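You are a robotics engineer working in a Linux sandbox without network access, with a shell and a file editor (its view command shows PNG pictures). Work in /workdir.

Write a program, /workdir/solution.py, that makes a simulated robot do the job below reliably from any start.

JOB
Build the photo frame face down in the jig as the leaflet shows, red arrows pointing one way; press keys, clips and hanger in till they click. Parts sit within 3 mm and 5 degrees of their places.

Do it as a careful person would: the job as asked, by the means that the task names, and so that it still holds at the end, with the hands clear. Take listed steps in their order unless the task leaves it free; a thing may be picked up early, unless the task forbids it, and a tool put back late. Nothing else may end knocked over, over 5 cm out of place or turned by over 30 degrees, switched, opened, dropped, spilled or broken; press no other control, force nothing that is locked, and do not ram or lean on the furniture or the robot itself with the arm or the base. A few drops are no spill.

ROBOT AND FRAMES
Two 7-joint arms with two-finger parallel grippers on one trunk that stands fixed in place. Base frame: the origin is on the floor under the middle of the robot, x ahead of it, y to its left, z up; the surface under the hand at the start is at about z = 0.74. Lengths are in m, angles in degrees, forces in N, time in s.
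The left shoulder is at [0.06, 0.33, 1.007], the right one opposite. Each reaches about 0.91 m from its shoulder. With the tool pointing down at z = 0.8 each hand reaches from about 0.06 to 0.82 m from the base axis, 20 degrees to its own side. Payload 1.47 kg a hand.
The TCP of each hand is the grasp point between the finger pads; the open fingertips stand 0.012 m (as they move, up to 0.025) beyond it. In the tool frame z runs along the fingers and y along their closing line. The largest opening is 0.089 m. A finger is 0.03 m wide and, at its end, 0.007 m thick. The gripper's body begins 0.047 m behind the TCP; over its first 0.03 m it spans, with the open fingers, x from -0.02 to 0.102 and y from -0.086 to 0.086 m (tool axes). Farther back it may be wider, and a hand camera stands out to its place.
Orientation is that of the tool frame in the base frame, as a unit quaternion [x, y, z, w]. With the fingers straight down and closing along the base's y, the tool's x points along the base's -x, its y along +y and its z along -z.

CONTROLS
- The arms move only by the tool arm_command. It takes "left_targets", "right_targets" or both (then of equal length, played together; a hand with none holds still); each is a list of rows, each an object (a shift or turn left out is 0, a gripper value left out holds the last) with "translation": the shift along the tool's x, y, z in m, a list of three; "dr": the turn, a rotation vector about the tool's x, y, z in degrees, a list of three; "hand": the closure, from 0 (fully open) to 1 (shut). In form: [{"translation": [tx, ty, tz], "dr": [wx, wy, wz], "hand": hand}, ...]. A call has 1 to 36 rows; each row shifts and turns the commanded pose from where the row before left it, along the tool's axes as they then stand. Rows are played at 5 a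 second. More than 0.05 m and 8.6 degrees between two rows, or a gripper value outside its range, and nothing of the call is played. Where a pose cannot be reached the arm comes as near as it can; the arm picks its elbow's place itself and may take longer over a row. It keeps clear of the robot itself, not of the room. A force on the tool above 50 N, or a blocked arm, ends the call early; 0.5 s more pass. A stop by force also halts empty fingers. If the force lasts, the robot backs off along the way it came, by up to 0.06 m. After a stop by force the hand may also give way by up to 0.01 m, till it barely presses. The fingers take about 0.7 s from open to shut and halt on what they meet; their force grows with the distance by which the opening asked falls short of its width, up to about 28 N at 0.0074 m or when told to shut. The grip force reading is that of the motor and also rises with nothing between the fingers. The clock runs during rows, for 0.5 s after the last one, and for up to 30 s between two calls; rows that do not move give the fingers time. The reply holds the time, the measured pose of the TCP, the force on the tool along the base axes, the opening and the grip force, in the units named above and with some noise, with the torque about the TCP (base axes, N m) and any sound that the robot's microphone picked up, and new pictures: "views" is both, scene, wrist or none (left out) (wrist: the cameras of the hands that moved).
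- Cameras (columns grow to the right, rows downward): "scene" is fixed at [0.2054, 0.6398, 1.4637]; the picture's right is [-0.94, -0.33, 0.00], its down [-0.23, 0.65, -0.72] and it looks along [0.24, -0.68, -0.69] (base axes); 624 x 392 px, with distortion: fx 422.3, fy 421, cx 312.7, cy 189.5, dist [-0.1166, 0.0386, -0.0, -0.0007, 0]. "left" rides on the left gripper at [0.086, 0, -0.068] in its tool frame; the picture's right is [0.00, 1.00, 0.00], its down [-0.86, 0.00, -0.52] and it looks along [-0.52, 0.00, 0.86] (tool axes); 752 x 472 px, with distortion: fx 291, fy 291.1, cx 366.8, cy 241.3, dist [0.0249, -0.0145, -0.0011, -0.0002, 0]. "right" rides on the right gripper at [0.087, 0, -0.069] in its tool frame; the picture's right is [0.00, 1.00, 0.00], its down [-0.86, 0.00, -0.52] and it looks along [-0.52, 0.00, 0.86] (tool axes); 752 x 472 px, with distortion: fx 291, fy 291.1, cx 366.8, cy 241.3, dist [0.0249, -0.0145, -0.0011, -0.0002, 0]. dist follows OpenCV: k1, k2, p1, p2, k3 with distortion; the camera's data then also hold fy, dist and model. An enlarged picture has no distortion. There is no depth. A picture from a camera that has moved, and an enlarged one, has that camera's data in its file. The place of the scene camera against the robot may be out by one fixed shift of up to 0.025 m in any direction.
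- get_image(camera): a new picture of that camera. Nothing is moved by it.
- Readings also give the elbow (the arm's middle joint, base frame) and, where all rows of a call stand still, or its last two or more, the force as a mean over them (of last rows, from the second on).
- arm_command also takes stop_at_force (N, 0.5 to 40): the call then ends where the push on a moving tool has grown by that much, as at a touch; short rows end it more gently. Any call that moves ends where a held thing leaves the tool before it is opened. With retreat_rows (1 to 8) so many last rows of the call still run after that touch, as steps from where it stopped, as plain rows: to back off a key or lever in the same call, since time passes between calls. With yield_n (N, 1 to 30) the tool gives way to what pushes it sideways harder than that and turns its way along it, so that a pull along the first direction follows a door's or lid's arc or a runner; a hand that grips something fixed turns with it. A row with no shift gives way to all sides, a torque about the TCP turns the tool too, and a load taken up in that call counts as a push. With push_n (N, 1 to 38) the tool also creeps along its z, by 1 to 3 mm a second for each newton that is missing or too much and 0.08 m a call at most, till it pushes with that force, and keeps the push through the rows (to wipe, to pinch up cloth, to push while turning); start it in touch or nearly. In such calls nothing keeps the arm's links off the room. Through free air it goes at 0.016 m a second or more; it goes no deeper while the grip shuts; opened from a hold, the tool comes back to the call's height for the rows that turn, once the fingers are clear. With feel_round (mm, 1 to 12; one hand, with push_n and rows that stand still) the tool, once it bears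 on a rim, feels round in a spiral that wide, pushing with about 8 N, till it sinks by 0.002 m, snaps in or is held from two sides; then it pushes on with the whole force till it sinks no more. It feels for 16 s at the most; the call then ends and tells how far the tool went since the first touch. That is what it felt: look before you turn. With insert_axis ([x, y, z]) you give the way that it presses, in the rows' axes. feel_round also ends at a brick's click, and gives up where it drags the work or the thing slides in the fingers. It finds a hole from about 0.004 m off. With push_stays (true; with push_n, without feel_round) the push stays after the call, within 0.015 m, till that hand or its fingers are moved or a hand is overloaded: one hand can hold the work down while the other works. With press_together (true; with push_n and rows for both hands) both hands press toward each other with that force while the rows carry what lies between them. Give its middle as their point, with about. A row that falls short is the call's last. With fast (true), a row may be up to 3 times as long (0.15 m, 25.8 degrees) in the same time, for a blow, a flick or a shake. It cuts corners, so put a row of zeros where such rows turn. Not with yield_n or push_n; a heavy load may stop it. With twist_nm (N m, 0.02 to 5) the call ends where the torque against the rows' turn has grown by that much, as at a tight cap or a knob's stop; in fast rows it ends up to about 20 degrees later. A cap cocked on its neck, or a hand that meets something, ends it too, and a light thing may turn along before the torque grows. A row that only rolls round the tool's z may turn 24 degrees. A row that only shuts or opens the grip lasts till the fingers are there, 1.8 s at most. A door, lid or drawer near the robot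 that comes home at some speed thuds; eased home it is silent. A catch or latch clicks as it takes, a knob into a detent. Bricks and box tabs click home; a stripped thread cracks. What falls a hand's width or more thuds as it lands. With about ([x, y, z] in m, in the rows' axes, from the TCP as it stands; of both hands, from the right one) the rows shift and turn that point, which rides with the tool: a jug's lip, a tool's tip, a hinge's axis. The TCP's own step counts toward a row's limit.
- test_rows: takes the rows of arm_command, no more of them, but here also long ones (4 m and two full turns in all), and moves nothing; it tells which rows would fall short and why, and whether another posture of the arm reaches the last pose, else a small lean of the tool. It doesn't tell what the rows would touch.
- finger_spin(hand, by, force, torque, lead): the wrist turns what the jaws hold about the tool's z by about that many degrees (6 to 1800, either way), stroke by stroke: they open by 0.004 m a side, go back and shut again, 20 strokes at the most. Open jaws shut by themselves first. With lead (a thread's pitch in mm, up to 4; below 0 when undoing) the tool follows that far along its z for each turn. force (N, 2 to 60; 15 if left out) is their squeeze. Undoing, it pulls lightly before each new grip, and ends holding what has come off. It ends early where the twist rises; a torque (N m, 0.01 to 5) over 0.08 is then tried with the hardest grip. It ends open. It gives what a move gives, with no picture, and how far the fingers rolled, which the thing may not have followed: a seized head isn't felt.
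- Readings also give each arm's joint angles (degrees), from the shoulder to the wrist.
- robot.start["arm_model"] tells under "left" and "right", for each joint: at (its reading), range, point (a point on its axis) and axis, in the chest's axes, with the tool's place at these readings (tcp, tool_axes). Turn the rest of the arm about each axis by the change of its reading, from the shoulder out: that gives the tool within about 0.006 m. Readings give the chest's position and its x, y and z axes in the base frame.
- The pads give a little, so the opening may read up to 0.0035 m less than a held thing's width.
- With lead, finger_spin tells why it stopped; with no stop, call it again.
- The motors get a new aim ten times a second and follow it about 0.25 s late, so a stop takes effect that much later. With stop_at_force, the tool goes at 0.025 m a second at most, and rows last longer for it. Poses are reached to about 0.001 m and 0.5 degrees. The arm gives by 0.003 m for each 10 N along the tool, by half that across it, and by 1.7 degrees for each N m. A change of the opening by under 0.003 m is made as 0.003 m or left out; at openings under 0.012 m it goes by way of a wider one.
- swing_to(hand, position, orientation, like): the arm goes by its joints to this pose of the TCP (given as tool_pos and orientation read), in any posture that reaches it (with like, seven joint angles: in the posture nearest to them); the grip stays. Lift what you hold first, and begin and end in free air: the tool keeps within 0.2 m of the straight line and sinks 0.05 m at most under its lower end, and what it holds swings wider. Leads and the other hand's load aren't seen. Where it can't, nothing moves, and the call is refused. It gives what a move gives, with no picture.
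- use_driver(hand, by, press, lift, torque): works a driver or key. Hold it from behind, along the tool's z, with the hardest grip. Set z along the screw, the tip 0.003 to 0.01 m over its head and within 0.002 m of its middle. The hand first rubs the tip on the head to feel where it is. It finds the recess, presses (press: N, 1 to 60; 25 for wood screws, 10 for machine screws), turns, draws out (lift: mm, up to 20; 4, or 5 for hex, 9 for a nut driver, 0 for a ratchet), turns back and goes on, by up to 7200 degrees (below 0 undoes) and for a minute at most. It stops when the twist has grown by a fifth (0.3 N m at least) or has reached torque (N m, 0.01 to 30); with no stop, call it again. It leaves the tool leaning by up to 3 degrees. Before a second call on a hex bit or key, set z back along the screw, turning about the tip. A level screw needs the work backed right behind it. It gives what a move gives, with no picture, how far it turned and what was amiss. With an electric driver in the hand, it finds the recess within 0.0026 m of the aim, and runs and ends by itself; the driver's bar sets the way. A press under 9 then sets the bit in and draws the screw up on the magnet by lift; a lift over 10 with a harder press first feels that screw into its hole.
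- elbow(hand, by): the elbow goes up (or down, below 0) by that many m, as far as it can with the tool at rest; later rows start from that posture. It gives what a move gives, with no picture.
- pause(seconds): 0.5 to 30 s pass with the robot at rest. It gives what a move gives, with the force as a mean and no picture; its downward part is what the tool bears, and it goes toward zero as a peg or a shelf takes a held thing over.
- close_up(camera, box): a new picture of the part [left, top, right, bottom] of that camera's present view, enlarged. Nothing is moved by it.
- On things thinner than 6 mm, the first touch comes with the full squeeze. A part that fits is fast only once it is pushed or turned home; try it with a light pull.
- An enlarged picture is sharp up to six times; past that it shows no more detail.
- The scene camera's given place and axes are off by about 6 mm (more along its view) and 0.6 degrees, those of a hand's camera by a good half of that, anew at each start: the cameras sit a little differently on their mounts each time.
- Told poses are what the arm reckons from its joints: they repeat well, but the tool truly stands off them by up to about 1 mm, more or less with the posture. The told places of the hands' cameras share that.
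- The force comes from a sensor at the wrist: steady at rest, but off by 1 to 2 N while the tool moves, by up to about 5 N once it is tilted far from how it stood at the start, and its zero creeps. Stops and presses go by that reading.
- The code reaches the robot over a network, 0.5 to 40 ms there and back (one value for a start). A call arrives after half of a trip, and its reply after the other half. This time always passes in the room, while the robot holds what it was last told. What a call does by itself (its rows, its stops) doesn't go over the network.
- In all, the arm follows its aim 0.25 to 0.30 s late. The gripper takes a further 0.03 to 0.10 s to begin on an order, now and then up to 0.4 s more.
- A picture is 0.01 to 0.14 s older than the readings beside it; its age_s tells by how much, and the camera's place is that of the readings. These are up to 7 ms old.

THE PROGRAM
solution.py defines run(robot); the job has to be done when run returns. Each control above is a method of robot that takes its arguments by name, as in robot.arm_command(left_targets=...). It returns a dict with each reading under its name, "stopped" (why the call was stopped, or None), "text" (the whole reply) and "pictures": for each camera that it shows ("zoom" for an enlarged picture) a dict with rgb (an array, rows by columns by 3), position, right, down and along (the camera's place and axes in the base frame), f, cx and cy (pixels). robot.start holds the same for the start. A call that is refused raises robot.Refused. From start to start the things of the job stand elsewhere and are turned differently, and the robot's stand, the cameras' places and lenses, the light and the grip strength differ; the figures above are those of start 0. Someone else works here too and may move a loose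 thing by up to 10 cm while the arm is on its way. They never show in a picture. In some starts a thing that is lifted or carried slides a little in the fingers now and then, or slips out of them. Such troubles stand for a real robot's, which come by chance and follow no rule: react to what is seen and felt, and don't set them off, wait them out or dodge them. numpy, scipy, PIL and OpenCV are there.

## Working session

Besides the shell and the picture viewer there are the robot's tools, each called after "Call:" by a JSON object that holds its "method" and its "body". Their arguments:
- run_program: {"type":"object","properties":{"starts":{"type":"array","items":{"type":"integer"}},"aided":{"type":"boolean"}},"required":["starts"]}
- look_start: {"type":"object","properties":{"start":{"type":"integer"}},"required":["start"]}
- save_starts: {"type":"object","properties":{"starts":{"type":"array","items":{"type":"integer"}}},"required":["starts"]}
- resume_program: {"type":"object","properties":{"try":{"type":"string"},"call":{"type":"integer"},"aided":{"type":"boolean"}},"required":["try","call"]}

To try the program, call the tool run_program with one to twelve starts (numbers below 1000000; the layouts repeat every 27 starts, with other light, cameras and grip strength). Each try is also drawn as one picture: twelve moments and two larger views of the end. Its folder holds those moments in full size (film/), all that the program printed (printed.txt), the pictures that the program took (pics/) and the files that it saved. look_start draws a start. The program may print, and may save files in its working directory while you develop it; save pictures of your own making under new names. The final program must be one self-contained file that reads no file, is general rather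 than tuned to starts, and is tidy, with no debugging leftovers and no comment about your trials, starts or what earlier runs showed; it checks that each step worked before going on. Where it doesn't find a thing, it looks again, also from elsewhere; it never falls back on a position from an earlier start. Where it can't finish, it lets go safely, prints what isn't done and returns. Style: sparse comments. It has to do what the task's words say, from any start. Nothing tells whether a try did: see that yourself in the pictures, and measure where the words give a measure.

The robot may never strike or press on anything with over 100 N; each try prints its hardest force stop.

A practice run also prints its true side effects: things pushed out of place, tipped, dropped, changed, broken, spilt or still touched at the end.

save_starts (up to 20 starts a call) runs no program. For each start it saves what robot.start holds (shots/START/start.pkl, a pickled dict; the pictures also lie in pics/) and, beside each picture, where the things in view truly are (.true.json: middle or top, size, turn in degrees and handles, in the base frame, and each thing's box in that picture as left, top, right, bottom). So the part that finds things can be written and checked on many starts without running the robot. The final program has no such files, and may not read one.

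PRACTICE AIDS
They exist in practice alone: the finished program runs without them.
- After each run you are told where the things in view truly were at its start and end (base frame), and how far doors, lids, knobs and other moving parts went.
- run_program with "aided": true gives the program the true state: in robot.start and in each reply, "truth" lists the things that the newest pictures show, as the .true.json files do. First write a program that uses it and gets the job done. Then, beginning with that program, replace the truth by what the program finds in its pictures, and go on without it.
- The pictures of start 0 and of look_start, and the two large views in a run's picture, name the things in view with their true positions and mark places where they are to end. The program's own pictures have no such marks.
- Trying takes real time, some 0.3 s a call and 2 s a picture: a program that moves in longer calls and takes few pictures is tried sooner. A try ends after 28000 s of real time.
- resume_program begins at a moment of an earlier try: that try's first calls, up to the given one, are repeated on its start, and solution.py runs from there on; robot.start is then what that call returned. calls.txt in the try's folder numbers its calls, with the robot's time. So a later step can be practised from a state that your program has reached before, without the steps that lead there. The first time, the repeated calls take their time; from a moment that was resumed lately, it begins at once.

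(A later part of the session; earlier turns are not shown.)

```bash
cd /workdir && cat src/h_hands.py src/e_grasp.py
```

```text
# ---------------------------------------------------------------- taking, passing and putting down

def lowest(T, points):
    return apply(T, points)[:, 2].min()


def around(T, radius):
    return [T] + [shifted(T, [x, y, 0]) for x, y in arc(radius, span=(0, 300), count=6)]


def refit(model, views, T, sigma, P, frame=None, widest=2.5):
    """Fit a model that is known to lie within a few mm of T, at the scale of the views at the point P."""
    steps = reaches(views[-1], P, *widest * np.array([1, 0.7, 0.45, 0.25, 0.15, 0.08]))
    if len(views) == 1 and frame is None:
        sigma = (*sigma[:2], 0.05, *sigma[3:])
    return fit(model, views, T, sigma, steps, frame, slack=0.15, within=max(1.3, 0.15 * views[-1].pixels_per_mm(P)))


class Hands(Bench):
    def two_views(self, arm, hover, then, gap, P, span):
        """Arrive at hover by way of a second viewpoint; gives a view of the point P from each."""
        views = []
        arm.tried.append(then[0])
        for way in np.array([-EX, EY, -EY]) @ hover[:3, :3].T:
            if way[2] > -0.6 and not views:
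                try:
                    arm.travel(shifted(hover, 0.05 * np.r_[way[:2], max(way[2], 0.2)]), [hover] + then, gap)
                except NoWay:
                    continue
                arm.rest()
                views.append(arm.zoom(P, span))
        arm.travel(hover, then, gap)
        arm.rest()
        return views + [arm.zoom(P, span)]

    def shut_on(self, arm, kind, width):
        arm.set_gap(0, 4)
        least, most = (0.0012, 0.05) if width is None else (width - 0.0022, width + 0.0025)
        if not least < arm.gap < most:
            raise Failed(f"the fingers did not close on the {kind.name}")

    def let_go(self, arm, spare=0.006):
        arm.held = None
        arm.set_gap(min(arm.gap + spare, OPEN))
        arm.withdraw(-arm.T[:3, 2] * 0.016)

    def rise(self, arm):
        arm.follow([arm.aloft(arm.aim, EZ, arm.gap, 0.005)], step=0.012)

    def close_in(self, arm, T):
        """Move the open fingers along their length to T, stopping at a touch."""
        near = backed(T, 0.024)
        arm.follow([near], step=0.015)
        arm.settle(near)
        if arm.touch(T[:3, 2] * 0.024, 3.5, 0.002):
            if (T[:3, 3] - arm.T[:3, 3]) @ T[:3, 2] > 0.0026:
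                arm.hindered.append(T)
                raise Failed("the fingers met something on their way")
            T = shifted(T, T[:3, 2] * ((arm.T[:3, 3] - T[:3, 3]) @ T[:3, 2] - 0.0006))
        arm.settle(T, tries=2)

    def pick(self, part, grasp, rough=False):
        arm, kind = grasp.arm, part.kind
        self.use(arm)
        self.forget(part)
        T = part.T @ grasp.G
        hover = arm.aloft(T, -T[:3, 2], grasp.opening, 0.055)
        views = self.two_views(arm, hover, [T], grasp.opening, part.centre, 0.02 + kind.size.max())
        model = kind.model if part.T[2, 2] > 0.45 else kind.solid
        seen, score = refit(model, views, part.T, (2, 2, 1.2, 1, 1, 1.5), part.centre)
        for T in around(part.T, 0.0013):
            if score < 0.93:
                rival = refit(model, views, T, (1, 1, 0.8, 1, 1, 1.5), part.centre, widest=1.3)
                seen, score = best_of([(seen, score), rival])
        if score < 0.55:
            raise Failed(f"the {kind.name} is not where it was")
        self.close_in(arm, seen @ grasp.G)
        self.shut_on(arm, kind, None if rough else grasp.width)
        self.take_hold(arm, kind, seen, grasp)
        if arm.touch(EZ * 0.009, 12, 0.0006):
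            self.work_loose(arm)
            raise Failed(f"the {kind.name} was stuck")
        self.rise(arm)
        arm.check_hold()

    def work_loose(self, arm):
        """Twist the held part to and fro under a light pull, which may shift the board; let go if it stays fast."""
        self.located = False
        twists = np.degrees(0.007 / arm.held.size.max()) * np.sin(np.linspace(0, 2 * np.pi, 25))
        for _ in range(6):
            arm.check_hold()
            pulling, pivot = raised(arm.aim, 0.003), (arm.T @ arm.in_hand)[:3, 3]
            arm.play([turned(pulling, turn(EZ, twist), pivot) for twist in twists], bearing=True)
            arm.ease()
            if not arm.touch(EZ * 0.009, 12, 0.0006):
                return
        self.let_go(arm)

    def take_hold(self, arm, kind, seen, grasp):
        """The pads centre the part between them; along them it stays as it was seen."""
        miss = apply(inv(arm.T), (seen @ grasp.G)[:3, 3]) * [1, 0, 1]
        arm.held, arm.in_hand = kind, shifted(inv(grasp.G), miss)

    def look_in_hand(self, arm):
        """See whether the part has slid in the fingers."""
        arm.check_hold()
        kind = arm.held
        centre = apply(arm.in_hand, kind.middle)
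        view = arm.zoom(apply(arm.T, centre), 0.012 + kind.size.max() * (1 if kind in SMALL else 2))
        view.blockers = view.blockers.only("own")
        expected, P = view.tool @ arm.in_hand, apply(view.tool, centre)
        if kind in RAILS:
            frame = view.tool
            sigma, widest, good, leeway = (2, 0.1, 1.5, 0.4, 3, 0.4), 2.5, 0.86, 0.015
            starts = [turned(shifted(expected, expected[:3, 0] * d * MM), turn(frame[:3, 1], pitch), P)
                      for d in sorted(range(-80, 81, 5), key=abs) for pitch in (0, -5, 5, -10, 10)]
        else:
            frame = axes(view.tool[:3, 1], P - view.eye)
            sigma, widest, good, leeway = (0.6, 0.1, 0.1, 0.4, 1.5, 0.4), 1.2, 0.75, 0.0018
            starts = [shifted(expected, frame[:, 0] * d * MM) for d in (0, -2, 2, -4, 4)]
        T, score = expected, 0
        for start in starts:
            slid, rival = refit(kind.model, [view], start, sigma, P, frame, widest)
            if rival > score + (0.03 if kind in RAILS else 0.12):
                T, score = slid, rival
            if score > good:
                break
        if score > 0.35:
            arm.in_hand = inv(view.tool) @ T
        if score < good - 0.4 or norm(apply(T, kind.middle) - P) > leeway:
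            raise Failed(f"the {kind.name} has slid in the fingers")

    def set_down(self, arm):
        """Lay what the hand holds on a free patch of the mat, within easy reach of both arms."""
        self.use(arm)
        kind, G = arm.held, inv(arm.in_hand)
        toward_upright = turn(EY, 30 * np.sign(G[2, 0]) * (G[2, 2] < -0.4))
        attitude = np.eye(3) if G[2, 2] < -0.7 else downward(0) @ toward_upright @ arm.in_hand[:3, :3]
        things = self.room.without("ground")
        berth, spare = (0.035, 0.024) if kind in SMALL else (0.018, 0.008)
        spots = [apply(self.J, [x * MM, y * MM, 0]) for x in range(-135, 106, 30) for y in range(-385, 386, 35)]
        facing = heading(arm.T[:, 0]) - heading(attitude @ G[:3, 0])

        def cost(P):
            patch = P + arc(0.03 + kind.size.max() / 3) @ np.eye(2, 3)
            unseen = not np.any([view.shows(view.project(patch)) for view in self.surveys], 0).all()
            return max(norm(P - a.shoulder) for a in self.arms) + 2 * max(0.38 - P[0], 0) + 0.3 * unseen
        for P in sorted(spots, key=cost):
            for yaw in sorted(range(0, 360, 45), key=lambda a: abs(wrap(a - facing))):
                S = pose(turn(EZ, yaw) @ attitude, P)
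                T = raised(S @ G, P[2] - lowest(S @ G, arm.outline(arm.gap)))
                points = apply(T @ arm.in_hand, kind.skin[::7])
                if things.distance(points).min() < berth or hand_room(things, T, arm.gap + spare) < 0.003:
                    continue
                try:
                    arm.travel(arm.aloft(T, EZ, arm.gap), [T])
                except NoWay:
                    continue
                arm.follow([raised(T, 0.025)])
                arm.touch(-EZ * 0.028, 2.5, 0.0015)
                self.last_seen = points.mean(0)
                self.let_go(arm, spare)
                return self.rise(arm)
        raise NoWay(f"no free place for the {kind.name}")

    def meeting(self, kind, give, take):
        """The part's pose in the air over the jig at which one hand can give it and the other take it."""
        a, b = give.G[:3, 2], take.G[:3, 2]
        across = unit(a - b) * -give.arm.side
        down = a + b if norm(a + b) > 0.1 else take.G[:3, 0]
        upright = axes(across, across * (across @ down) - down).T
        fingers = apply(take.G, EZ * fingertip(take.width))
        rolls = (0, -20, 20, -40) if norm(a + b) > 0.6 else range(-150, 181, 30)
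        best = (np.inf, None)
        turns = itertools.product(rolls, (0, 25, -25), (0, 20, -20))
        for roll, yaw, tip in sorted(turns, key=lambda r: abs(r[0]) / 3 + abs(r[1]) + abs(r[2])):
            R = turn(EZ, yaw) @ turn(EX, tip) @ turn(EY, roll) @ upright
            S = pose(R, self.J[:3, 3] + EX * np.clip(0.48 - self.J[0, 3], -0.04, 0.04) - R @ fingers)
            bottom = min(min(lowest(S @ g.G, hand_skin(g.opening)), backed(S @ g.G, 0.25)[2, 3] - 0.09)
                         for g in (give, take))
            S = raised(S, self.J[2, 3] + 0.07 - min(bottom, lowest(S, kind.solid.points)))
            postures = [g.arm.posture_for([S @ g.G, backed(S @ g.G, 0.06)]) for g in (give, take)]
            if any(q is None or not g.arm.links_clear(q) for g, q in zip((give, take), postures)):
                continue
            apart = cdist(give.arm.balls(postures[0]), take.arm.balls(postures[1])) - Arm.BERTHS - Arm.BERTHS[:, None]
            cost = give.arm.strain(postures[0]) + take.arm.strain(postures[1]) + 3 * (S[2, 3] - self.J[2, 3] - 0.08)
            if apart.min() > 0.02 and cost < best[0]:
                best = (cost, S)
            if best[0] < 0.3:
                break
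        return best[1]

    def hand_over(self, give, take, S):
        giver, taker, kind = give.arm, take.arm, give.arm.held
        giver.travel(S @ give.G, [backed(S @ give.G, 0.06)])
        giver.rest()
        giver.check_hold()
        S = self.jig_by[taker] @ inv(self.jig_by[giver]) @ giver.T @ giver.in_hand
        P = apply(S, kind.middle)
        views = self.two_views(taker, backed(S @ take.G, 0.05), [S @ take.G], take.opening, P, 0.025 + kind.size.max())
        model = Solid(kind.solid.pieces) if kind.shade == "dark" else kind.model
        frame = axes(taker.T[:3, 1], P - views[-1].eye)
        seen, score = refit(model, views, S, (1.5, 1.5, 0.3, 1, 1, 1), P, frame, 3)
        if score < 0.55:
            starts = [shifted(S @ at(yaw=a), giver.T[:3, 2] * d * MM) for a in (0, -8, 8, -16, 16) for d in (0, -2, 2)]
            seen, score = best_of(refit(model, views, T, (1, 1, 0.3, 1, 1, 2), P, frame, 1.5) for T in starts)
        if score < 0.55:
            raise Failed(f"the {kind.name} is not seen in the {giver.name} hand")
        try:
            self.close_in(taker, seen @ take.G)
            self.shut_on(taker, kind, take.width)
        except Failed:
            self.let_go(taker)
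            taker.follow([backed(taker.aim, 0.04)])
            raise
        self.take_hold(taker, kind, seen, take)
        self.let_go(giver)
        giver.follow([backed(giver.aim, 0.045)])
        self.use(taker)
        taker.check_hold()

    # ---- choosing how to take a part

    def direct_grasp(self, part, place, grips, margin=0.0015):
        """A grasp in which the part can be both lifted and put in its place."""
        kind, others = part.kind, self.room.without(part)
        goal = raised(self.J @ place, 0.007 * (kind is KEY))
        return part.choose([(g, T) for T in part.poses if T[2, 2] > 0.45
                            for g in grasps(self.arms, kind, grips, -EZ, [(T, others), (goal, others)], margin)])

    def slanting_grasp(self, key):
        """A grasp on a key that stands on its end, so much aslant that the hand can lay it flat."""
        others = self.room.without(key)
        return key.choose([(g, T) for T in key.poses if abs(T[2, 0]) > 0.9
                           for g in grasps(self.arms, KEY, KEY.grips[1:], unit(-T[2, :3] - 0.8 * EZ), [(T, others)])
                           if g.G[2, 2] < -0.4])

    def handover_grasps(self, part, place):
        """Grasps for one hand to lift the part and the other to take it over, and where they meet."""
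        kind, others = part.kind, self.room.without(part)
        goal = raised(self.J @ place, 0.0054 * (kind is KEY))
        for giver in self.arms_for(part.centre):
            pairs = []
            for take in grasps([giver.other], kind, kind.passing[1], -EZ, [(goal, others)])[:4]:
                for T in part.poses:
                    crowded = others.without()
                    for gap in (take.width, take.opening):
                        crowded.put(gap, T @ take.G, [P + 0.002 * np.sign(P - P.mean(0)) for P in hand_blocks(gap)])
                    gives = grasps([giver], kind, kind.passing[0], -T[2, :3], [(T, crowded)])
                    pairs += [(give, take, T) for give in gives[:3]]
            for give, take, T in sorted(pairs, key=lambda pair: -pair[0].worth - pair[1].worth)[:8]:
                S = self.meeting(kind, give, take)
                if S is not None:
                    part.T = T
                    return give, take, S

    def take(self, part, place):
        """Get the part into a hand that can put it in its place; gives that arm, or None if it was only moved."""
        kind, scenes = part.kind, [(part.T, self.room.without(part))]
        grasp = self.direct_grasp(part, place, kind.grips[:2], 0.003) or self.direct_grasp(part, place, kind.grips[:2])
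        if grasp:
            self.pick(part, grasp)
            return grasp.arm
        grasp = kind is KEY and self.slanting_grasp(part)
        if grasp:
            self.pick(part, grasp)
            return self.set_down(grasp.arm)
        plan = part.T[2, 2] < (0.9 if kind in SMALL else 0.45) and self.handover_grasps(part, place)
        if plan:
            self.pick(part, plan[0])
            self.hand_over(*plan)
            return plan[1].arm
        for grips in (kind.grips, rough_grips(kind, part.T)):
            for grasp in grasps(self.arms, kind, grips, -part.T[2, :3], scenes)[:1]:
                self.pick(part, grasp, rough=True)
                return self.set_down(grasp.arm)
        self.forget(part)
        raise Failed(f"no way to take the {kind.name}")
# ---------------------------------------------------------------- ways to hold a part

SPARE = 0.0055


class Grasp:
    """The tool's pose G in the part's frame, with the width between the pads."""

    def __init__(self, G, width, worth, arm=None):
        self.G, self.width, self.worth, self.arm = G, width, worth, arm
        self.opening = width + SPARE


def pad_places(kind, grip, R):
    """Places of the TCP, with the tool's axes R, at which the pads bear on the grip; and their worth."""
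    patch, body = (grip.patch - grip.centre) @ R, (kind.skin - grip.centre) @ R
    proud = body[np.abs(body[:, 1]) > grip.width / 2 + 0.00035]
    reach = np.abs(patch[:, 0]).max() + HALF_FINGER
    step, in_sight, standoff = (0.001, -0.006, 0.001) if kind in SMALL else (0.005, 0, 0.0022)
    places, worths = [np.zeros((0, 3))], [np.zeros(0)]
    for x in np.arange(-(reach // step), reach // step + 1) * step:
        inside = HALF_FINGER - np.abs(patch[:, 0] - x)
        if inside.max() < 0.002:
            continue
        under = patch[inside > 0, 2]
        stop = proud[np.abs(proud[:, 0] - x) < HALF_FINGER + 0.0018, 2].min(initial=1) - standoff
        tips = np.arange(min(stop, under.max() + 0.004), under.min() + 0.002, -0.0006)
        depth = np.minimum(inside, tips[:, None] - patch[:, 2])
        held = ramp(depth, 0, 0.002) + 1e-9
        weight = held / held.sum(1, keepdims=True)
        spread = np.sqrt(np.abs(weight @ norm(patch) ** 2 - norm(weight @ patch) ** 2))
        worths.append(grip.worth + 1.5 * ramp(depth.max(1), 0.001, 0.005) + 0.4 * held.mean(1)
                      + 0.5 * ramp(spread, 0, 0.006) - 8 * abs(x - in_sight))
        places.append(grip.centre + (x * EX + np.outer(tips - fingertip(grip.width), EZ)) @ R.T)
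    order = np.argsort(-np.concatenate(worths), kind="stable")
    return np.vstack(places)[order], np.concatenate(worths)[order]


def best_grasp(kind, grip, R, scenes, margin):
    """The best grasp with the tool's axes R that keeps clear in all scenes: (part's pose, obstacles)."""
    places, worths = pad_places(kind, grip, R)
    wide, thick = 0.015 + margin, (grip.width + SPARE) / 2 + 0.006 + margin
    soles = np.array([[x, side * y, fingertip(grip.width)] for x in np.linspace(-wide, wide, 7)
                      for y in np.linspace(grip.width / 2, thick, 3) for side in (1, -1)]) @ R.T
    refused = np.full((1, 3), np.inf)
    for i in range(0, np.sum(worths > 0.7), 100):
        points = (places[i:i + 100, None] + soles).reshape(-1, 3)
        free = np.all([boxes.distance(apply(T, points), 0.002) > 0.0009 for T, boxes in scenes], 0)
        for k in i + np.flatnonzero(free.reshape(-1, len(soles)).all(1)):
            if norm(refused - places[k]).min() > 0.002 and worths[k] > 0.7:
                grasp = Grasp(pose(R, places[k]), grip.width, worths[k])
                if all(hand_room(boxes, T @ grasp.G, gap) > 0.0005
                       for T, boxes in scenes for gap in (grasp.opening, grip.width)):
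                    return grasp
                refused = np.vstack([refused, places[k]])
                if len(refused) > 30:
                    return None
    return None


def grasps(arms, kind, grips, down, scenes, margin=0.0015):
    """Grasps from about the direction down (part's frame) that an arm can take in all scenes, best first."""
    found, ideal = [], 0
    for lean in sorted(range(-40, 41, 10), key=abs):
        if found and max(g.worth for g in found) > ideal - 0.012 * abs(lean) - 0.25:
            break
        for grip, flip in itertools.product(grips, (1, -1)):
            if abs(grip.axis @ down) > 0.72:
                continue
            R = axes(flip * grip.axis, down - grip.axis * (grip.axis @ down)) @ turn(EY, lean)
            slope = min(-(T[:3, :3] @ R)[2, 2] for T, _ in scenes)
            grasp = best_grasp(kind, grip, R, scenes, margin) if slope > 0.64 else None
            if grasp is None:
                continue
            tools = [T @ grasp.G for T, _ in scenes]
            for arm in [a for a in arms if a.reluctance(tools[0]) < np.inf]:
                postures = [arm.posture_for([T, backed(T, 0.06), raised(T, 0.06)]) for T in tools]
                if all(q is not None and arm.links_clear(q) for q in postures):
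                    strain = sum(map(arm.strain, postures))
                    cost = 0.012 * abs(lean) + 1 - slope + 0.5 * strain + arm.reluctance(tools[0])
                    found.append(Grasp(grasp.G, grip.width, grasp.worth - cost, arm))
                    ideal = max(ideal, grasp.worth)
    return sorted(found, key=lambda g: -g.worth)


def rough_grips(kind, T):
    """Level grips on the whole part, whatever faces they meet."""
    points = np.vstack([kind.solid.points, kind.skin[::len(kind.skin) // 150]])
    grips = [Grip(turn(EZ, yaw)[:, 0] @ T[:3, :3], points) for yaw in range(0, 180, 15)]
    for grip, before, after in zip(grips, np.roll(grips, 1), np.roll(grips, -1)):
        grip.worth = -15 * grip.width - 60 * abs(before.width - after.width)
    return [grip for grip in grips if grip.width < 0.05]
```

```bash
cd /workdir && cat src/b_vision.py dev/dv.py
```

```text
# ---------------------------------------------------------------- pictures and model fitting

def camera_pose(pic):
    U, _, V = np.linalg.svd(np.column_stack([pic["right"], pic["down"], pic["along"]]))
    return pose(U @ V, pic["position"])


def sample(image, uv):
    flat = np.asarray(uv, np.float32).reshape(-1, 2)
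    if not len(flat):
        return np.zeros(np.shape(uv)[:-1] + image.shape[2:], image.dtype)
    grid = np.resize(flat, (-(-len(flat) // 512), 512, 2))
    out = cv2.remap(image, grid, None, cv2.INTER_LINEAR, borderMode=cv2.BORDER_REPLICATE)
    return out.reshape((-1,) + image.shape[2:])[:len(flat)].reshape(np.shape(uv)[:-1] + image.shape[2:])


def disc(radius):
    return cv2.getStructuringElement(cv2.MORPH_ELLIPSE, (2 * int(radius) + 1,) * 2)


class View:
    """An undistorted picture, its camera's pose, and the pixels that the robot hides."""

    def __init__(self, pic, C, tool=None, gap=None):
        self.f, self.c = pic["f"], np.array([pic["cx"], pic["cy"]])
        self.rgb = np.ascontiguousarray(pic["rgb"])
        if pic.get("dist") is not None:
            K = np.array([[self.f, 0, self.c[0]], [0, pic.get("fy", self.f), self.c[1]], [0, 0, 1]])
            plain = K.copy()
            plain[1, 1] = self.f
            maps = cv2.initUndistortRectifyMap(K, np.array(pic["dist"], float), None, plain,
                                               self.rgb.shape[1::-1], cv2.CV_32FC1)
            self.rgb = cv2.remap(self.rgb, *maps, cv2.INTER_CUBIC, borderMode=cv2.BORDER_REPLICATE)
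        self.C, self.tool, self.gap = C, tool, gap
        self.hidden = np.ones(self.rgb.shape[:2], np.uint8)
        self.hidden[5:-5, 5:-5] = 0
        self.blockers = None
        self._smooth = None

    @property
    def eye(self):
        return self.C[:3, 3]

    @property
    def smooth(self):
        if self._smooth is None:
            self._smooth = cv2.GaussianBlur(self.rgb.astype(np.float32), (0, 0), 0.9)
        return self._smooth

    def local(self, P):
        return (np.asarray(P, float) - self.eye) @ self.C[:3, :3]

    def project(self, P):
        d = self.local(P)
        return d[..., :2] / np.maximum(d[..., 2:], 0.005) * self.f + self.c

    def ray(self, uv):
        d = (np.asarray(uv, float) - self.c) / self.f
        return unit(np.concatenate([d, np.ones_like(d[..., :1])], -1) @ self.C[:3, :3].T)

    def on_level(self, uv, z):
        d = self.ray(uv)
        return self.eye + d * (z - self.eye[2]) / np.minimum(d[..., 2:], -1e-3)

    def pixels_per_mm(self, P):
        return self.f * MM / max(self.local(P)[2], 0.02)

    def shows(self, uv):
        return sample(self.hidden, np.round(np.clip(uv, -10, 2000))) == 0

    def mask(self, pieces):
        out = np.zeros(self.rgb.shape[:2], np.uint8)
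        for P in pieces:
            if self.local(P)[:, 2].max() > 0.01:
                hull = cv2.convexHull(np.clip(self.project(P), -2e4, 2e4).astype(np.float32))
                cv2.fillConvexPoly(out, np.round(hull * 8).astype(np.int32), 1, shift=3)
        return out

    def hide(self, pieces, grow=3):
        self.hidden |= cv2.dilate(self.mask(pieces), disc(grow))
        return self


def along_segments(view, T, A, B, spacing):
    """Points on the model's segments A-B, with the picture's normals to their right."""
    a, b = view.project(apply(T, A)), view.project(apply(T, B))
    length = np.minimum(norm(b - a), 3000) + 1e-9
    ends = np.cumsum(length)
    at = np.arange(spacing / 2, ends[-1], spacing) if len(ends) else np.zeros(0)
    k = np.searchsorted(ends, at)
    s = (1 - (ends[k] - at) / length[k])[:, None]
    d = unit(b - a)[k]
    return A[k] + s * (B[k] - A[k]), np.column_stack([d[:, 1], -d[:, 0]])


class Wire:
    """Straight edges that show as a change of colour."""

    def __init__(self, segments, shade=None):
        self.segments, self.shade = np.asarray(segments, float), shade

    def outline(self, view, T, spacing=5):
        return along_segments(view, T, self.segments[:, 0], self.segments[:, 1], spacing)


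class Solid:
    """A union of convex pieces, known by its silhouette."""

    def __init__(self, pieces, shade=None):
        hulls = [ConvexHull(P) for P in pieces]
        self.pieces = [h.points[h.vertices] for h in hulls]
        self.planes = [np.unique(h.equations.round(7), axis=0) for h in hulls]
        self.points = np.vstack(self.pieces)
        self.shade = shade

    def placed(self, T):
        return [apply(T, P) for P in self.pieces]

    def outline(self, view, T, spacing=5):
        rims = []
        for P in self.pieces:
            uv = view.project(apply(T, P))
            k = cv2.convexHull(uv.astype(np.float32), returnPoints=False)[:, 0]
            rims.append((P[k], uv[k]))
        X, n = along_segments(view, T, np.vstack([P for P, _ in rims]),
                              np.vstack([np.roll(P, -1, 0) for P, _ in rims]), spacing)
        beyond = view.project(apply(T, X)) + 1.5 * n
        free = np.ones(len(X), bool)
        for _, uv in rims:
            d = np.roll(uv, -1, 0) - uv
            normals = np.column_stack([d[:, 1], -d[:, 0]])
            free &= (beyond @ normals.T - np.sum(uv * normals, 1)).max(1) > 0
        return X[free], n[free]


def ring(points):
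    points = np.asarray(points, float)
    return np.stack([points, np.roll(points, -1, 0)], 1)


def prism(outline, low, high):
    """All in mm."""
    return np.array([[x, y, z] for x, y in outline for z in (low, high)]) * MM


def block(x, y, z):
    return prism(itertools.product(x, y), *z)


def ramp(v, low, high):
    return np.clip((v - low) / (high - low), 0, 1)


def brassiness(rgb):
    r, g, b = np.moveaxis(np.asarray(rgb, np.float32) + 4, -1, 0)
    return ramp((g - b) / g, 0.35, 0.55) * ramp(g / r, 0.69, 0.76) * ramp(r / g, 0.93, 1.03)


def find_edges(view, uv, n, reach, shade):
    """Offset along each normal of the likeliest edge, and how distinct it is (0 to 1)."""
    steps = np.arange(-int(np.ceil(reach)) - 3, int(np.ceil(reach)) + 4)
    line = uv[:, None] + steps[None, :, None] * n[:, None]
    side = np.column_stack([-n[:, 1], n[:, 0]])[:, None]
    lanes = range(-9, 10, 3) if shade == "clear" else (-1.5, 0, 1.5)
    colour = np.mean([sample(view.smooth, line + k * side) for k in lanes], 0)
    slope = norm(colour[:, 2:] - colour[:, :-2])
    inner, outer = colour[:, :-6], colour[:, 6:]
    before, mid, after = slope[:, 1:-3], slope[:, 2:-2], slope[:, 3:-1]
    contrast = (mid - 2.5) / (norm(colour[:, 3:-3]) + 40)
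    if shade == "clear":
        contrast = 2.5 * (mid - 1.5) / (norm(colour[:, 3:-3]) + 40)
    elif shade == "dark":
        contrast = contrast * (0.25 + 0.75 * ramp(outer.max(2) / (inner.max(2) + 1), 0.85, 1.05))
        contrast = contrast * (1 - 0.8 * ramp(np.ptp(inner, axis=2), 22, 50))
    elif shade == "brass":
        contrast = contrast * (1 - 0.7 * brassiness(outer)) * (0.4 + 0.6 * brassiness(inner))
    strength = np.clip(contrast, 0, None) / (np.abs(contrast) + 0.04) * ((mid >= before) & (mid >= after))
    k = np.argmax(strength * (1 - 0.35 * (steps[3:-3] / (reach + 1)) ** 2), 1)
    i = np.arange(len(k))
    bend = np.minimum(before[i, k] - 2 * mid[i, k] + after[i, k], -1e-6)
    return steps[3:-3][k] + np.clip((before[i, k] - after[i, k]) / (2 * bend), -0.5, 0.5), strength[i, k]


def visible_outline(model, view, T, spacing=5):
    X, n = model.outline(view, T, spacing)
    P = apply(T, X)
    uv = view.project(P)
    seen = ((uv > 4) & (uv < np.array(view.rgb.shape[1::-1]) - 5)).all(1)
    if view.blockers is not None and seen.any():
        seen[seen] = ~view.blockers.hide(view.eye, P[seen])
    return P[seen], uv[seen], n[seen]


def support(model, views, T, within=1.5):
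    """Share of the model's outline that lies on edges of the pictures."""
    hits = []
    for view, pose_in_view in zip(views, T if isinstance(T, list) else [T] * len(views)):
        _, uv, n = visible_outline(model, view, pose_in_view)
        if len(uv):
            offset, strength = find_edges(view, uv, n, within + 1, model.shade)
            hits.append(ramp(strength, 0.1, 0.45) * (1 - ramp(np.abs(offset), within, within + 1.5)))
    return sum(h.sum() for h in hits) / max(sum(len(h) for h in hits), 20)


def solve_within(A, b, low, high):
    """Solve the normal equations, holding at its bound each unknown that would pass it."""
    x, free = np.zeros(len(b)), np.ones(len(b), bool)
    while True:
        x[free] = np.linalg.solve(A[free][:, free], b[free] - A[free][:, ~free] @ x[~free])
        within = np.clip(x, low, high)
        worst = np.argmax(np.abs(x - within) / (high - low))
        if x[worst] == within[worst]:
            return x
        x[worst], free[worst] = within[worst], False


def reaches(view, P, *millimetres):
    return [max(2, r * view.pixels_per_mm(P)) for r in millimetres]


def best_of(fits):
    return max(fits, key=lambda found: found[1])


def fit(model, views, T, sigma, rounds=(8, 5, 3, 2, 2), frame=None, slack=0.2, within=1.5):
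    """Move the pose T until the model lies on the pictures' edges; gives pose and support.

    sigma tells how far T may be off (twice that at most): mm along, then degrees about the axes of frame.
    rounds tells how far (pixels) edges are sought in each round.
    slack is how far (mm) each picture's camera may be off against the others.
    """
    start, T = T, T.copy()
    F = np.eye(3) if frame is None else frame[:3, :3]
    loose = slack if len(views) > 1 else 1e-4
    sigma = np.r_[np.array(sigma[:3]) * MM, np.radians(sigma[3:]), [loose * MM] * (2 * len(views))]
    prior, limit = sigma ** -2, np.r_[2 * sigma[:6], 8 * sigma[6:]]
    shifts = np.zeros((len(views), 2))
    for reach in rounds:
        off = np.r_[(T[:3, 3] - start[:3, 3]) @ F, logm(T[:3, :3] @ start[:3, :3].T) @ F, shifts.ravel()]
        rows, offsets, weights = [], [], []
        for k, view in enumerate(views):
            P, uv, n = visible_outline(model, view, shifted(T, view.C[:3, :2] @ shifts[k]))
            if not len(P):
                continue
            offset, strength = find_edges(view, uv, n, reach, model.shade)
            d = view.local(P)
            g = np.column_stack([n, -np.sum(n * d[:, :2], 1) / d[:, 2]]) * view.f / d[:, 2:]
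            J = np.zeros((len(P), len(prior)))
            J[:, 6 + 2 * k:8 + 2 * k] = g[:, :2]
            g = g @ view.C[:3, :3].T
            J[:, :3], J[:, 3:6] = g @ F, np.cross(P - T[:3, 3], g) @ F
            rows.append(J)
            offsets.append(offset)
            weights.append(strength ** 2)
        if not rows:
            return start, 0.0
        J, r, strength = np.vstack(rows), np.concatenate(offsets), np.concatenate(weights)
        x = np.zeros(len(prior))
        for scale in (reach, reach / 2, reach / 3, reach / 4):
            w = strength / (1 + ((r - J @ x) / max(scale, 0.7)) ** 2) ** 1.5 / max(1, reach / 3)
            x = solve_within((J.T * w) @ J + np.diag(prior), J.T @ (w * r) - prior * off, -limit - off, limit - off)
        T = pose(expm(F @ x[3:6]) @ T[:3, :3], T[:3, 3] + F @ x[:3])
        shifts += x[6:].reshape(-1, 2)
    return T, support(model, views, [shifted(T, v.C[:3, :2] @ s) for v, s in zip(views, shifts)], within)
import sys,pickle;sys.path.insert(0,'/workdir/dev')
from lib import *
from scipy.optimize import least_squares
np.set_printoptions(precision=2,suppress=True,linewidth=200)
def mk(d):
    v=View.__new__(View);v.blockers=None;v.__dict__.update(d);return v
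def load(run):
    J,D=pickle.load(open(f'/workdir/runs/{run}/d.pkl','rb'));return J,[mk(d) for d in D]
def grid(ims,cols=3,out='/tmp/m.png',scale=1):
    ims=[cv2.resize(i,None,fx=scale,fy=scale,interpolation=cv2.INTER_AREA) for i in ims]
    h=max(i.shape[0] for i in ims);w=max(i.shape[1] for i in ims)
    ims=[np.pad(i,((0,h-i.shape[0]),(0,w-i.shape[1]),(0,0))) for i in ims]
    while len(ims)%cols: ims.append(ims[0]*0)
    cv2.imwrite(out,np.vstack([np.hstack(ims[k:k+cols]) for k in range(0,len(ims),cols)])[...,::-1])
def draw(v,model=None,T=None,im=None,col=(255,0,0),gamma=1):
    im=((v.rgb/255.)**gamma*255).astype('u1') if im is None else im
    if model is not None:
        for u in visible_outline(model,v,T)[1]: cv2.circle(im,tuple((u*8).round().astype(int)),8,col,-1,cv2.LINE_AA,3)
    return im
def rect(v,O,a,b,ra,rb,ppm,tick=5,gamma=.8):
    A,B=np.meshgrid(np.arange(ra[0],ra[1],1/ppm),np.arange(rb[0],rb[1],1/ppm))
    im=sample(v.rgb,v.project(O+(A[...,None]*np.array(a)+B[...,None]*np.array(b))*MM));im=((im/255.)**gamma*255).astype('u1')
    o=im.copy()
    for t in range(int(np.ceil(ra[0]/tick))*tick,int(ra[1]),tick):
        x=int(round((t-ra[0])*ppm));cv2.line(o,(x,0),(x,2000),(0,255,255),1)
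    for t in range(int(np.ceil(rb[0]/tick))*tick,int(rb[1]),tick):
        x=int(round((t-rb[0])*ppm));cv2.line(o,(0,x),(2000,x),(0,255,255),1)
    im=cv2.addWeighted(im,.75,o,.25,0)
    for t in range(int(np.ceil(ra[0]/tick/2))*tick*2,int(ra[1]),tick*2): cv2.putText(im,str(t),(int((t-ra[0])*ppm)+1,11),0,.4,(255,0,0),1)
    for t in range(int(np.ceil(rb[0]/tick/2))*tick*2,int(rb[1]),tick*2): cv2.putText(im,str(t),(0,int((t-rb[0])*ppm)-1),0,.4,(255,0,0),1)
    return im
def se3(x): return pose(expm(np.radians(x[3:6])),np.array(x[:3])*MM)
def pfit(make,x0,views,solid,reaches=(25,15,8,5,3,2),shade=None,prior=.3):
    x0=np.array(x0,float);n0=len(x0);x=np.r_[x0,np.zeros(2*len(views))]
    for reach in reaches:
        G=make(x[:n0]);W=np.vstack(G) if solid else np.reshape(G,(-1,3));O=[]
        for k,v in enumerate(views):
            sh=v.C[:3,:2]@x[n0+2*k:n0+2*k+2]*MM;uv=v.project(W+sh)
            if solid:
                E=[];o=0;H=[]
                for P in G:
                    h=cv2.convexHull(uv[o:o+len(P)].astype('f4'),returnPoints=False)[:,0]+o;o+=len(P);E+=list(zip(h,np.roll(h,-1)));H.append(uv[h])
                E=np.array(E)
            else: E=np.arange(len(W)).reshape(-1,2)
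            l=norm(uv[E[:,1]]-uv[E[:,0]])+1e-9;e=np.cumsum(l);at=np.arange(2,e[-1],5);j=np.searchsorted(e,at);s=(1-(e[j]-at)/l[j])[:,None]
            a,b=E[j].T;d=unit(uv[b]-uv[a]);n=np.c_[d[:,1],-d[:,0]];u=v.project(W[a]+s*(W[b]-W[a])+sh);ok=v.shows(u)
            if solid:
                for h in H:
                    d=np.roll(h,-1,0)-h;N=np.c_[d[:,1],-d[:,0]];ok&=((u+1.5*n)@N.T-np.sum(h*N,1)).max(1)>0
            if not ok.any(): continue
            o,st=find_edges(v,u[ok],n[ok],reach,shade);O.append((k,v,a[ok],b[ok],s[ok],u[ok]+o[:,None]*n[ok],n[ok],st))
        def f(x):
            G=make(x[:n0]);W=np.vstack(G) if solid else np.reshape(G,(-1,3))
            return np.concatenate([np.sum((v.project(W[a]+s*(W[b]-W[a])+v.C[:3,:2]@x[n0+2*k:n0+2*k+2]*MM)-o)*n,1)*st for k,v,a,b,s,o,n,st in O]+[np.tile(x[n0:]*1.0,60),(x[:n0]-x0)*prior])
        r=least_squares(f,x,loss='cauchy',f_scale=max(reach/4,.6),max_nfev=15);x=r.x
    print('med',np.median(abs(r.fun)).round(2),'shifts',abs(x[n0:]).max().round(2));return x[:n0]
import glob
class Run:
    def __init__(s,name):
        s.dir=glob.glob(f'/workdir/runs/{name}')[-1];s.name=s.dir.split('/')[-1];s.extra,s.D,s.true=pickle.load(open(s.dir+'/d.pkl','rb'))
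        s.files=sorted((f for f in glob.glob(s.dir+'/pics/*.png') if '/000_' not in f),key=lambda f:int(f.split('/')[-1].split('_')[0]))
    def view(s,i):
        d=s.D[i];v=View(dict(d['pic'],rgb=cv2.imread(s.files[d['index']])[...,::-1]),d['C'],d['tool'],d['gap'])
        class A: pass
        a=A();a.room=Boxes();a.room.named=d['room'];a.gap=d['gap'];a.other=A();a.other.T,a.other.gap=d['other'];v.d=d;a.held=None
        a.blockers=lambda:a.room.without().put('hand',a.other.T,hand_blocks(a.other.gap))
        return Arm.hide_robot(a,v)
    def tagged(s,tag): return [i for i,d in enumerate(s.D) if d.get('tag')==tag]
def runs(pat): return [Run(f.split('/')[-1]) for f in sorted(glob.glob('/workdir/runs/'+pat))]
KINDS={k.name:k for k in RAILS+SHEETS+SMALL}
def getfit(r,n):
    if not hasattr(r,'F'): r.F=pickle.load(open(r.dir+'/f.pkl','rb'));r.byi={d['index']:i for i,d in enumerate(r.D)}
    m,vi,bl,T,S,sc=r.F[n];model=KINDS[m].model if isinstance(m,str) else Wire(m);vs=[r.view(r.byi[i]) for i in vi]
    for v,b in zip(vs,bl): v.blockers=Boxes();v.blockers.named=b
    return model,vs,T,S,sc
def showfit(r,n,gamma=.6):
    model,vs,T,S,sc=getfit(r,n);return [draw(v,model,S,draw(v,model,T,col=(0,255,255),gamma=gamma)) for v in vs]
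class FakeRobot:
    class Refused(Exception): pass
    def __init__(s,n=0): s.start=pickle.load(open(f'/workdir/shots/{n}/start.pkl','rb'))
def bench(n,J=None):
    b=Builder(FakeRobot(n))
    for a in b.arms:
        T=pose(downward(-a.side*60),[0.3,a.side*0.5,TABLE_TOP+.28]);a.q=a.postures(T)[0];a.T=a.aim=T
    if J is not None:
        b.J=J;b.jig_by={a:J for a in b.arms};b.fence(J@at(200,0,-7));b.use(b.arms[0]);b.located=True
    return b
def jig_of(n):
    from truth import truth
    g=[t for t in truth(n) if t['name']=='small glass pane'][0]['centre'];return pose(None,[g[0]-.085,g[1]+.215,.7485])
def kinematic():
    def follow(s,path,gap=None,**k):
        q=s.rehearse(s.q,[s.aim]+list(path))
        if q is None: raise NoWay('sim short')
        s.q=q;s.T=s.aim=path[-1]
        if gap is not None: s.gap=gap
    Arm.follow=lambda s,path,gap=None,step=0,**k:follow(s,path,gap)
    Arm.rest=lambda s,*a:None
    def swing_to(r,hand,position,like,orientation):
        return {hand+'_tool_pos':position,hand+'_orientation':orientation,hand+'_joint angles':like,hand+'_wrist_force':[0,0,0],hand+'_wrist_torque':[0,0,0],hand+'_finger_gap':r.arms[hand].gap,'stopped':None}
    FakeRobot.swing_to=swing_to;Arm.share=Arm.read
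def kbench(n):
    kinematic();b=bench(n,jig_of(n));b.arms[0].robot.arms={a.name:a for a in b.arms};return b
```

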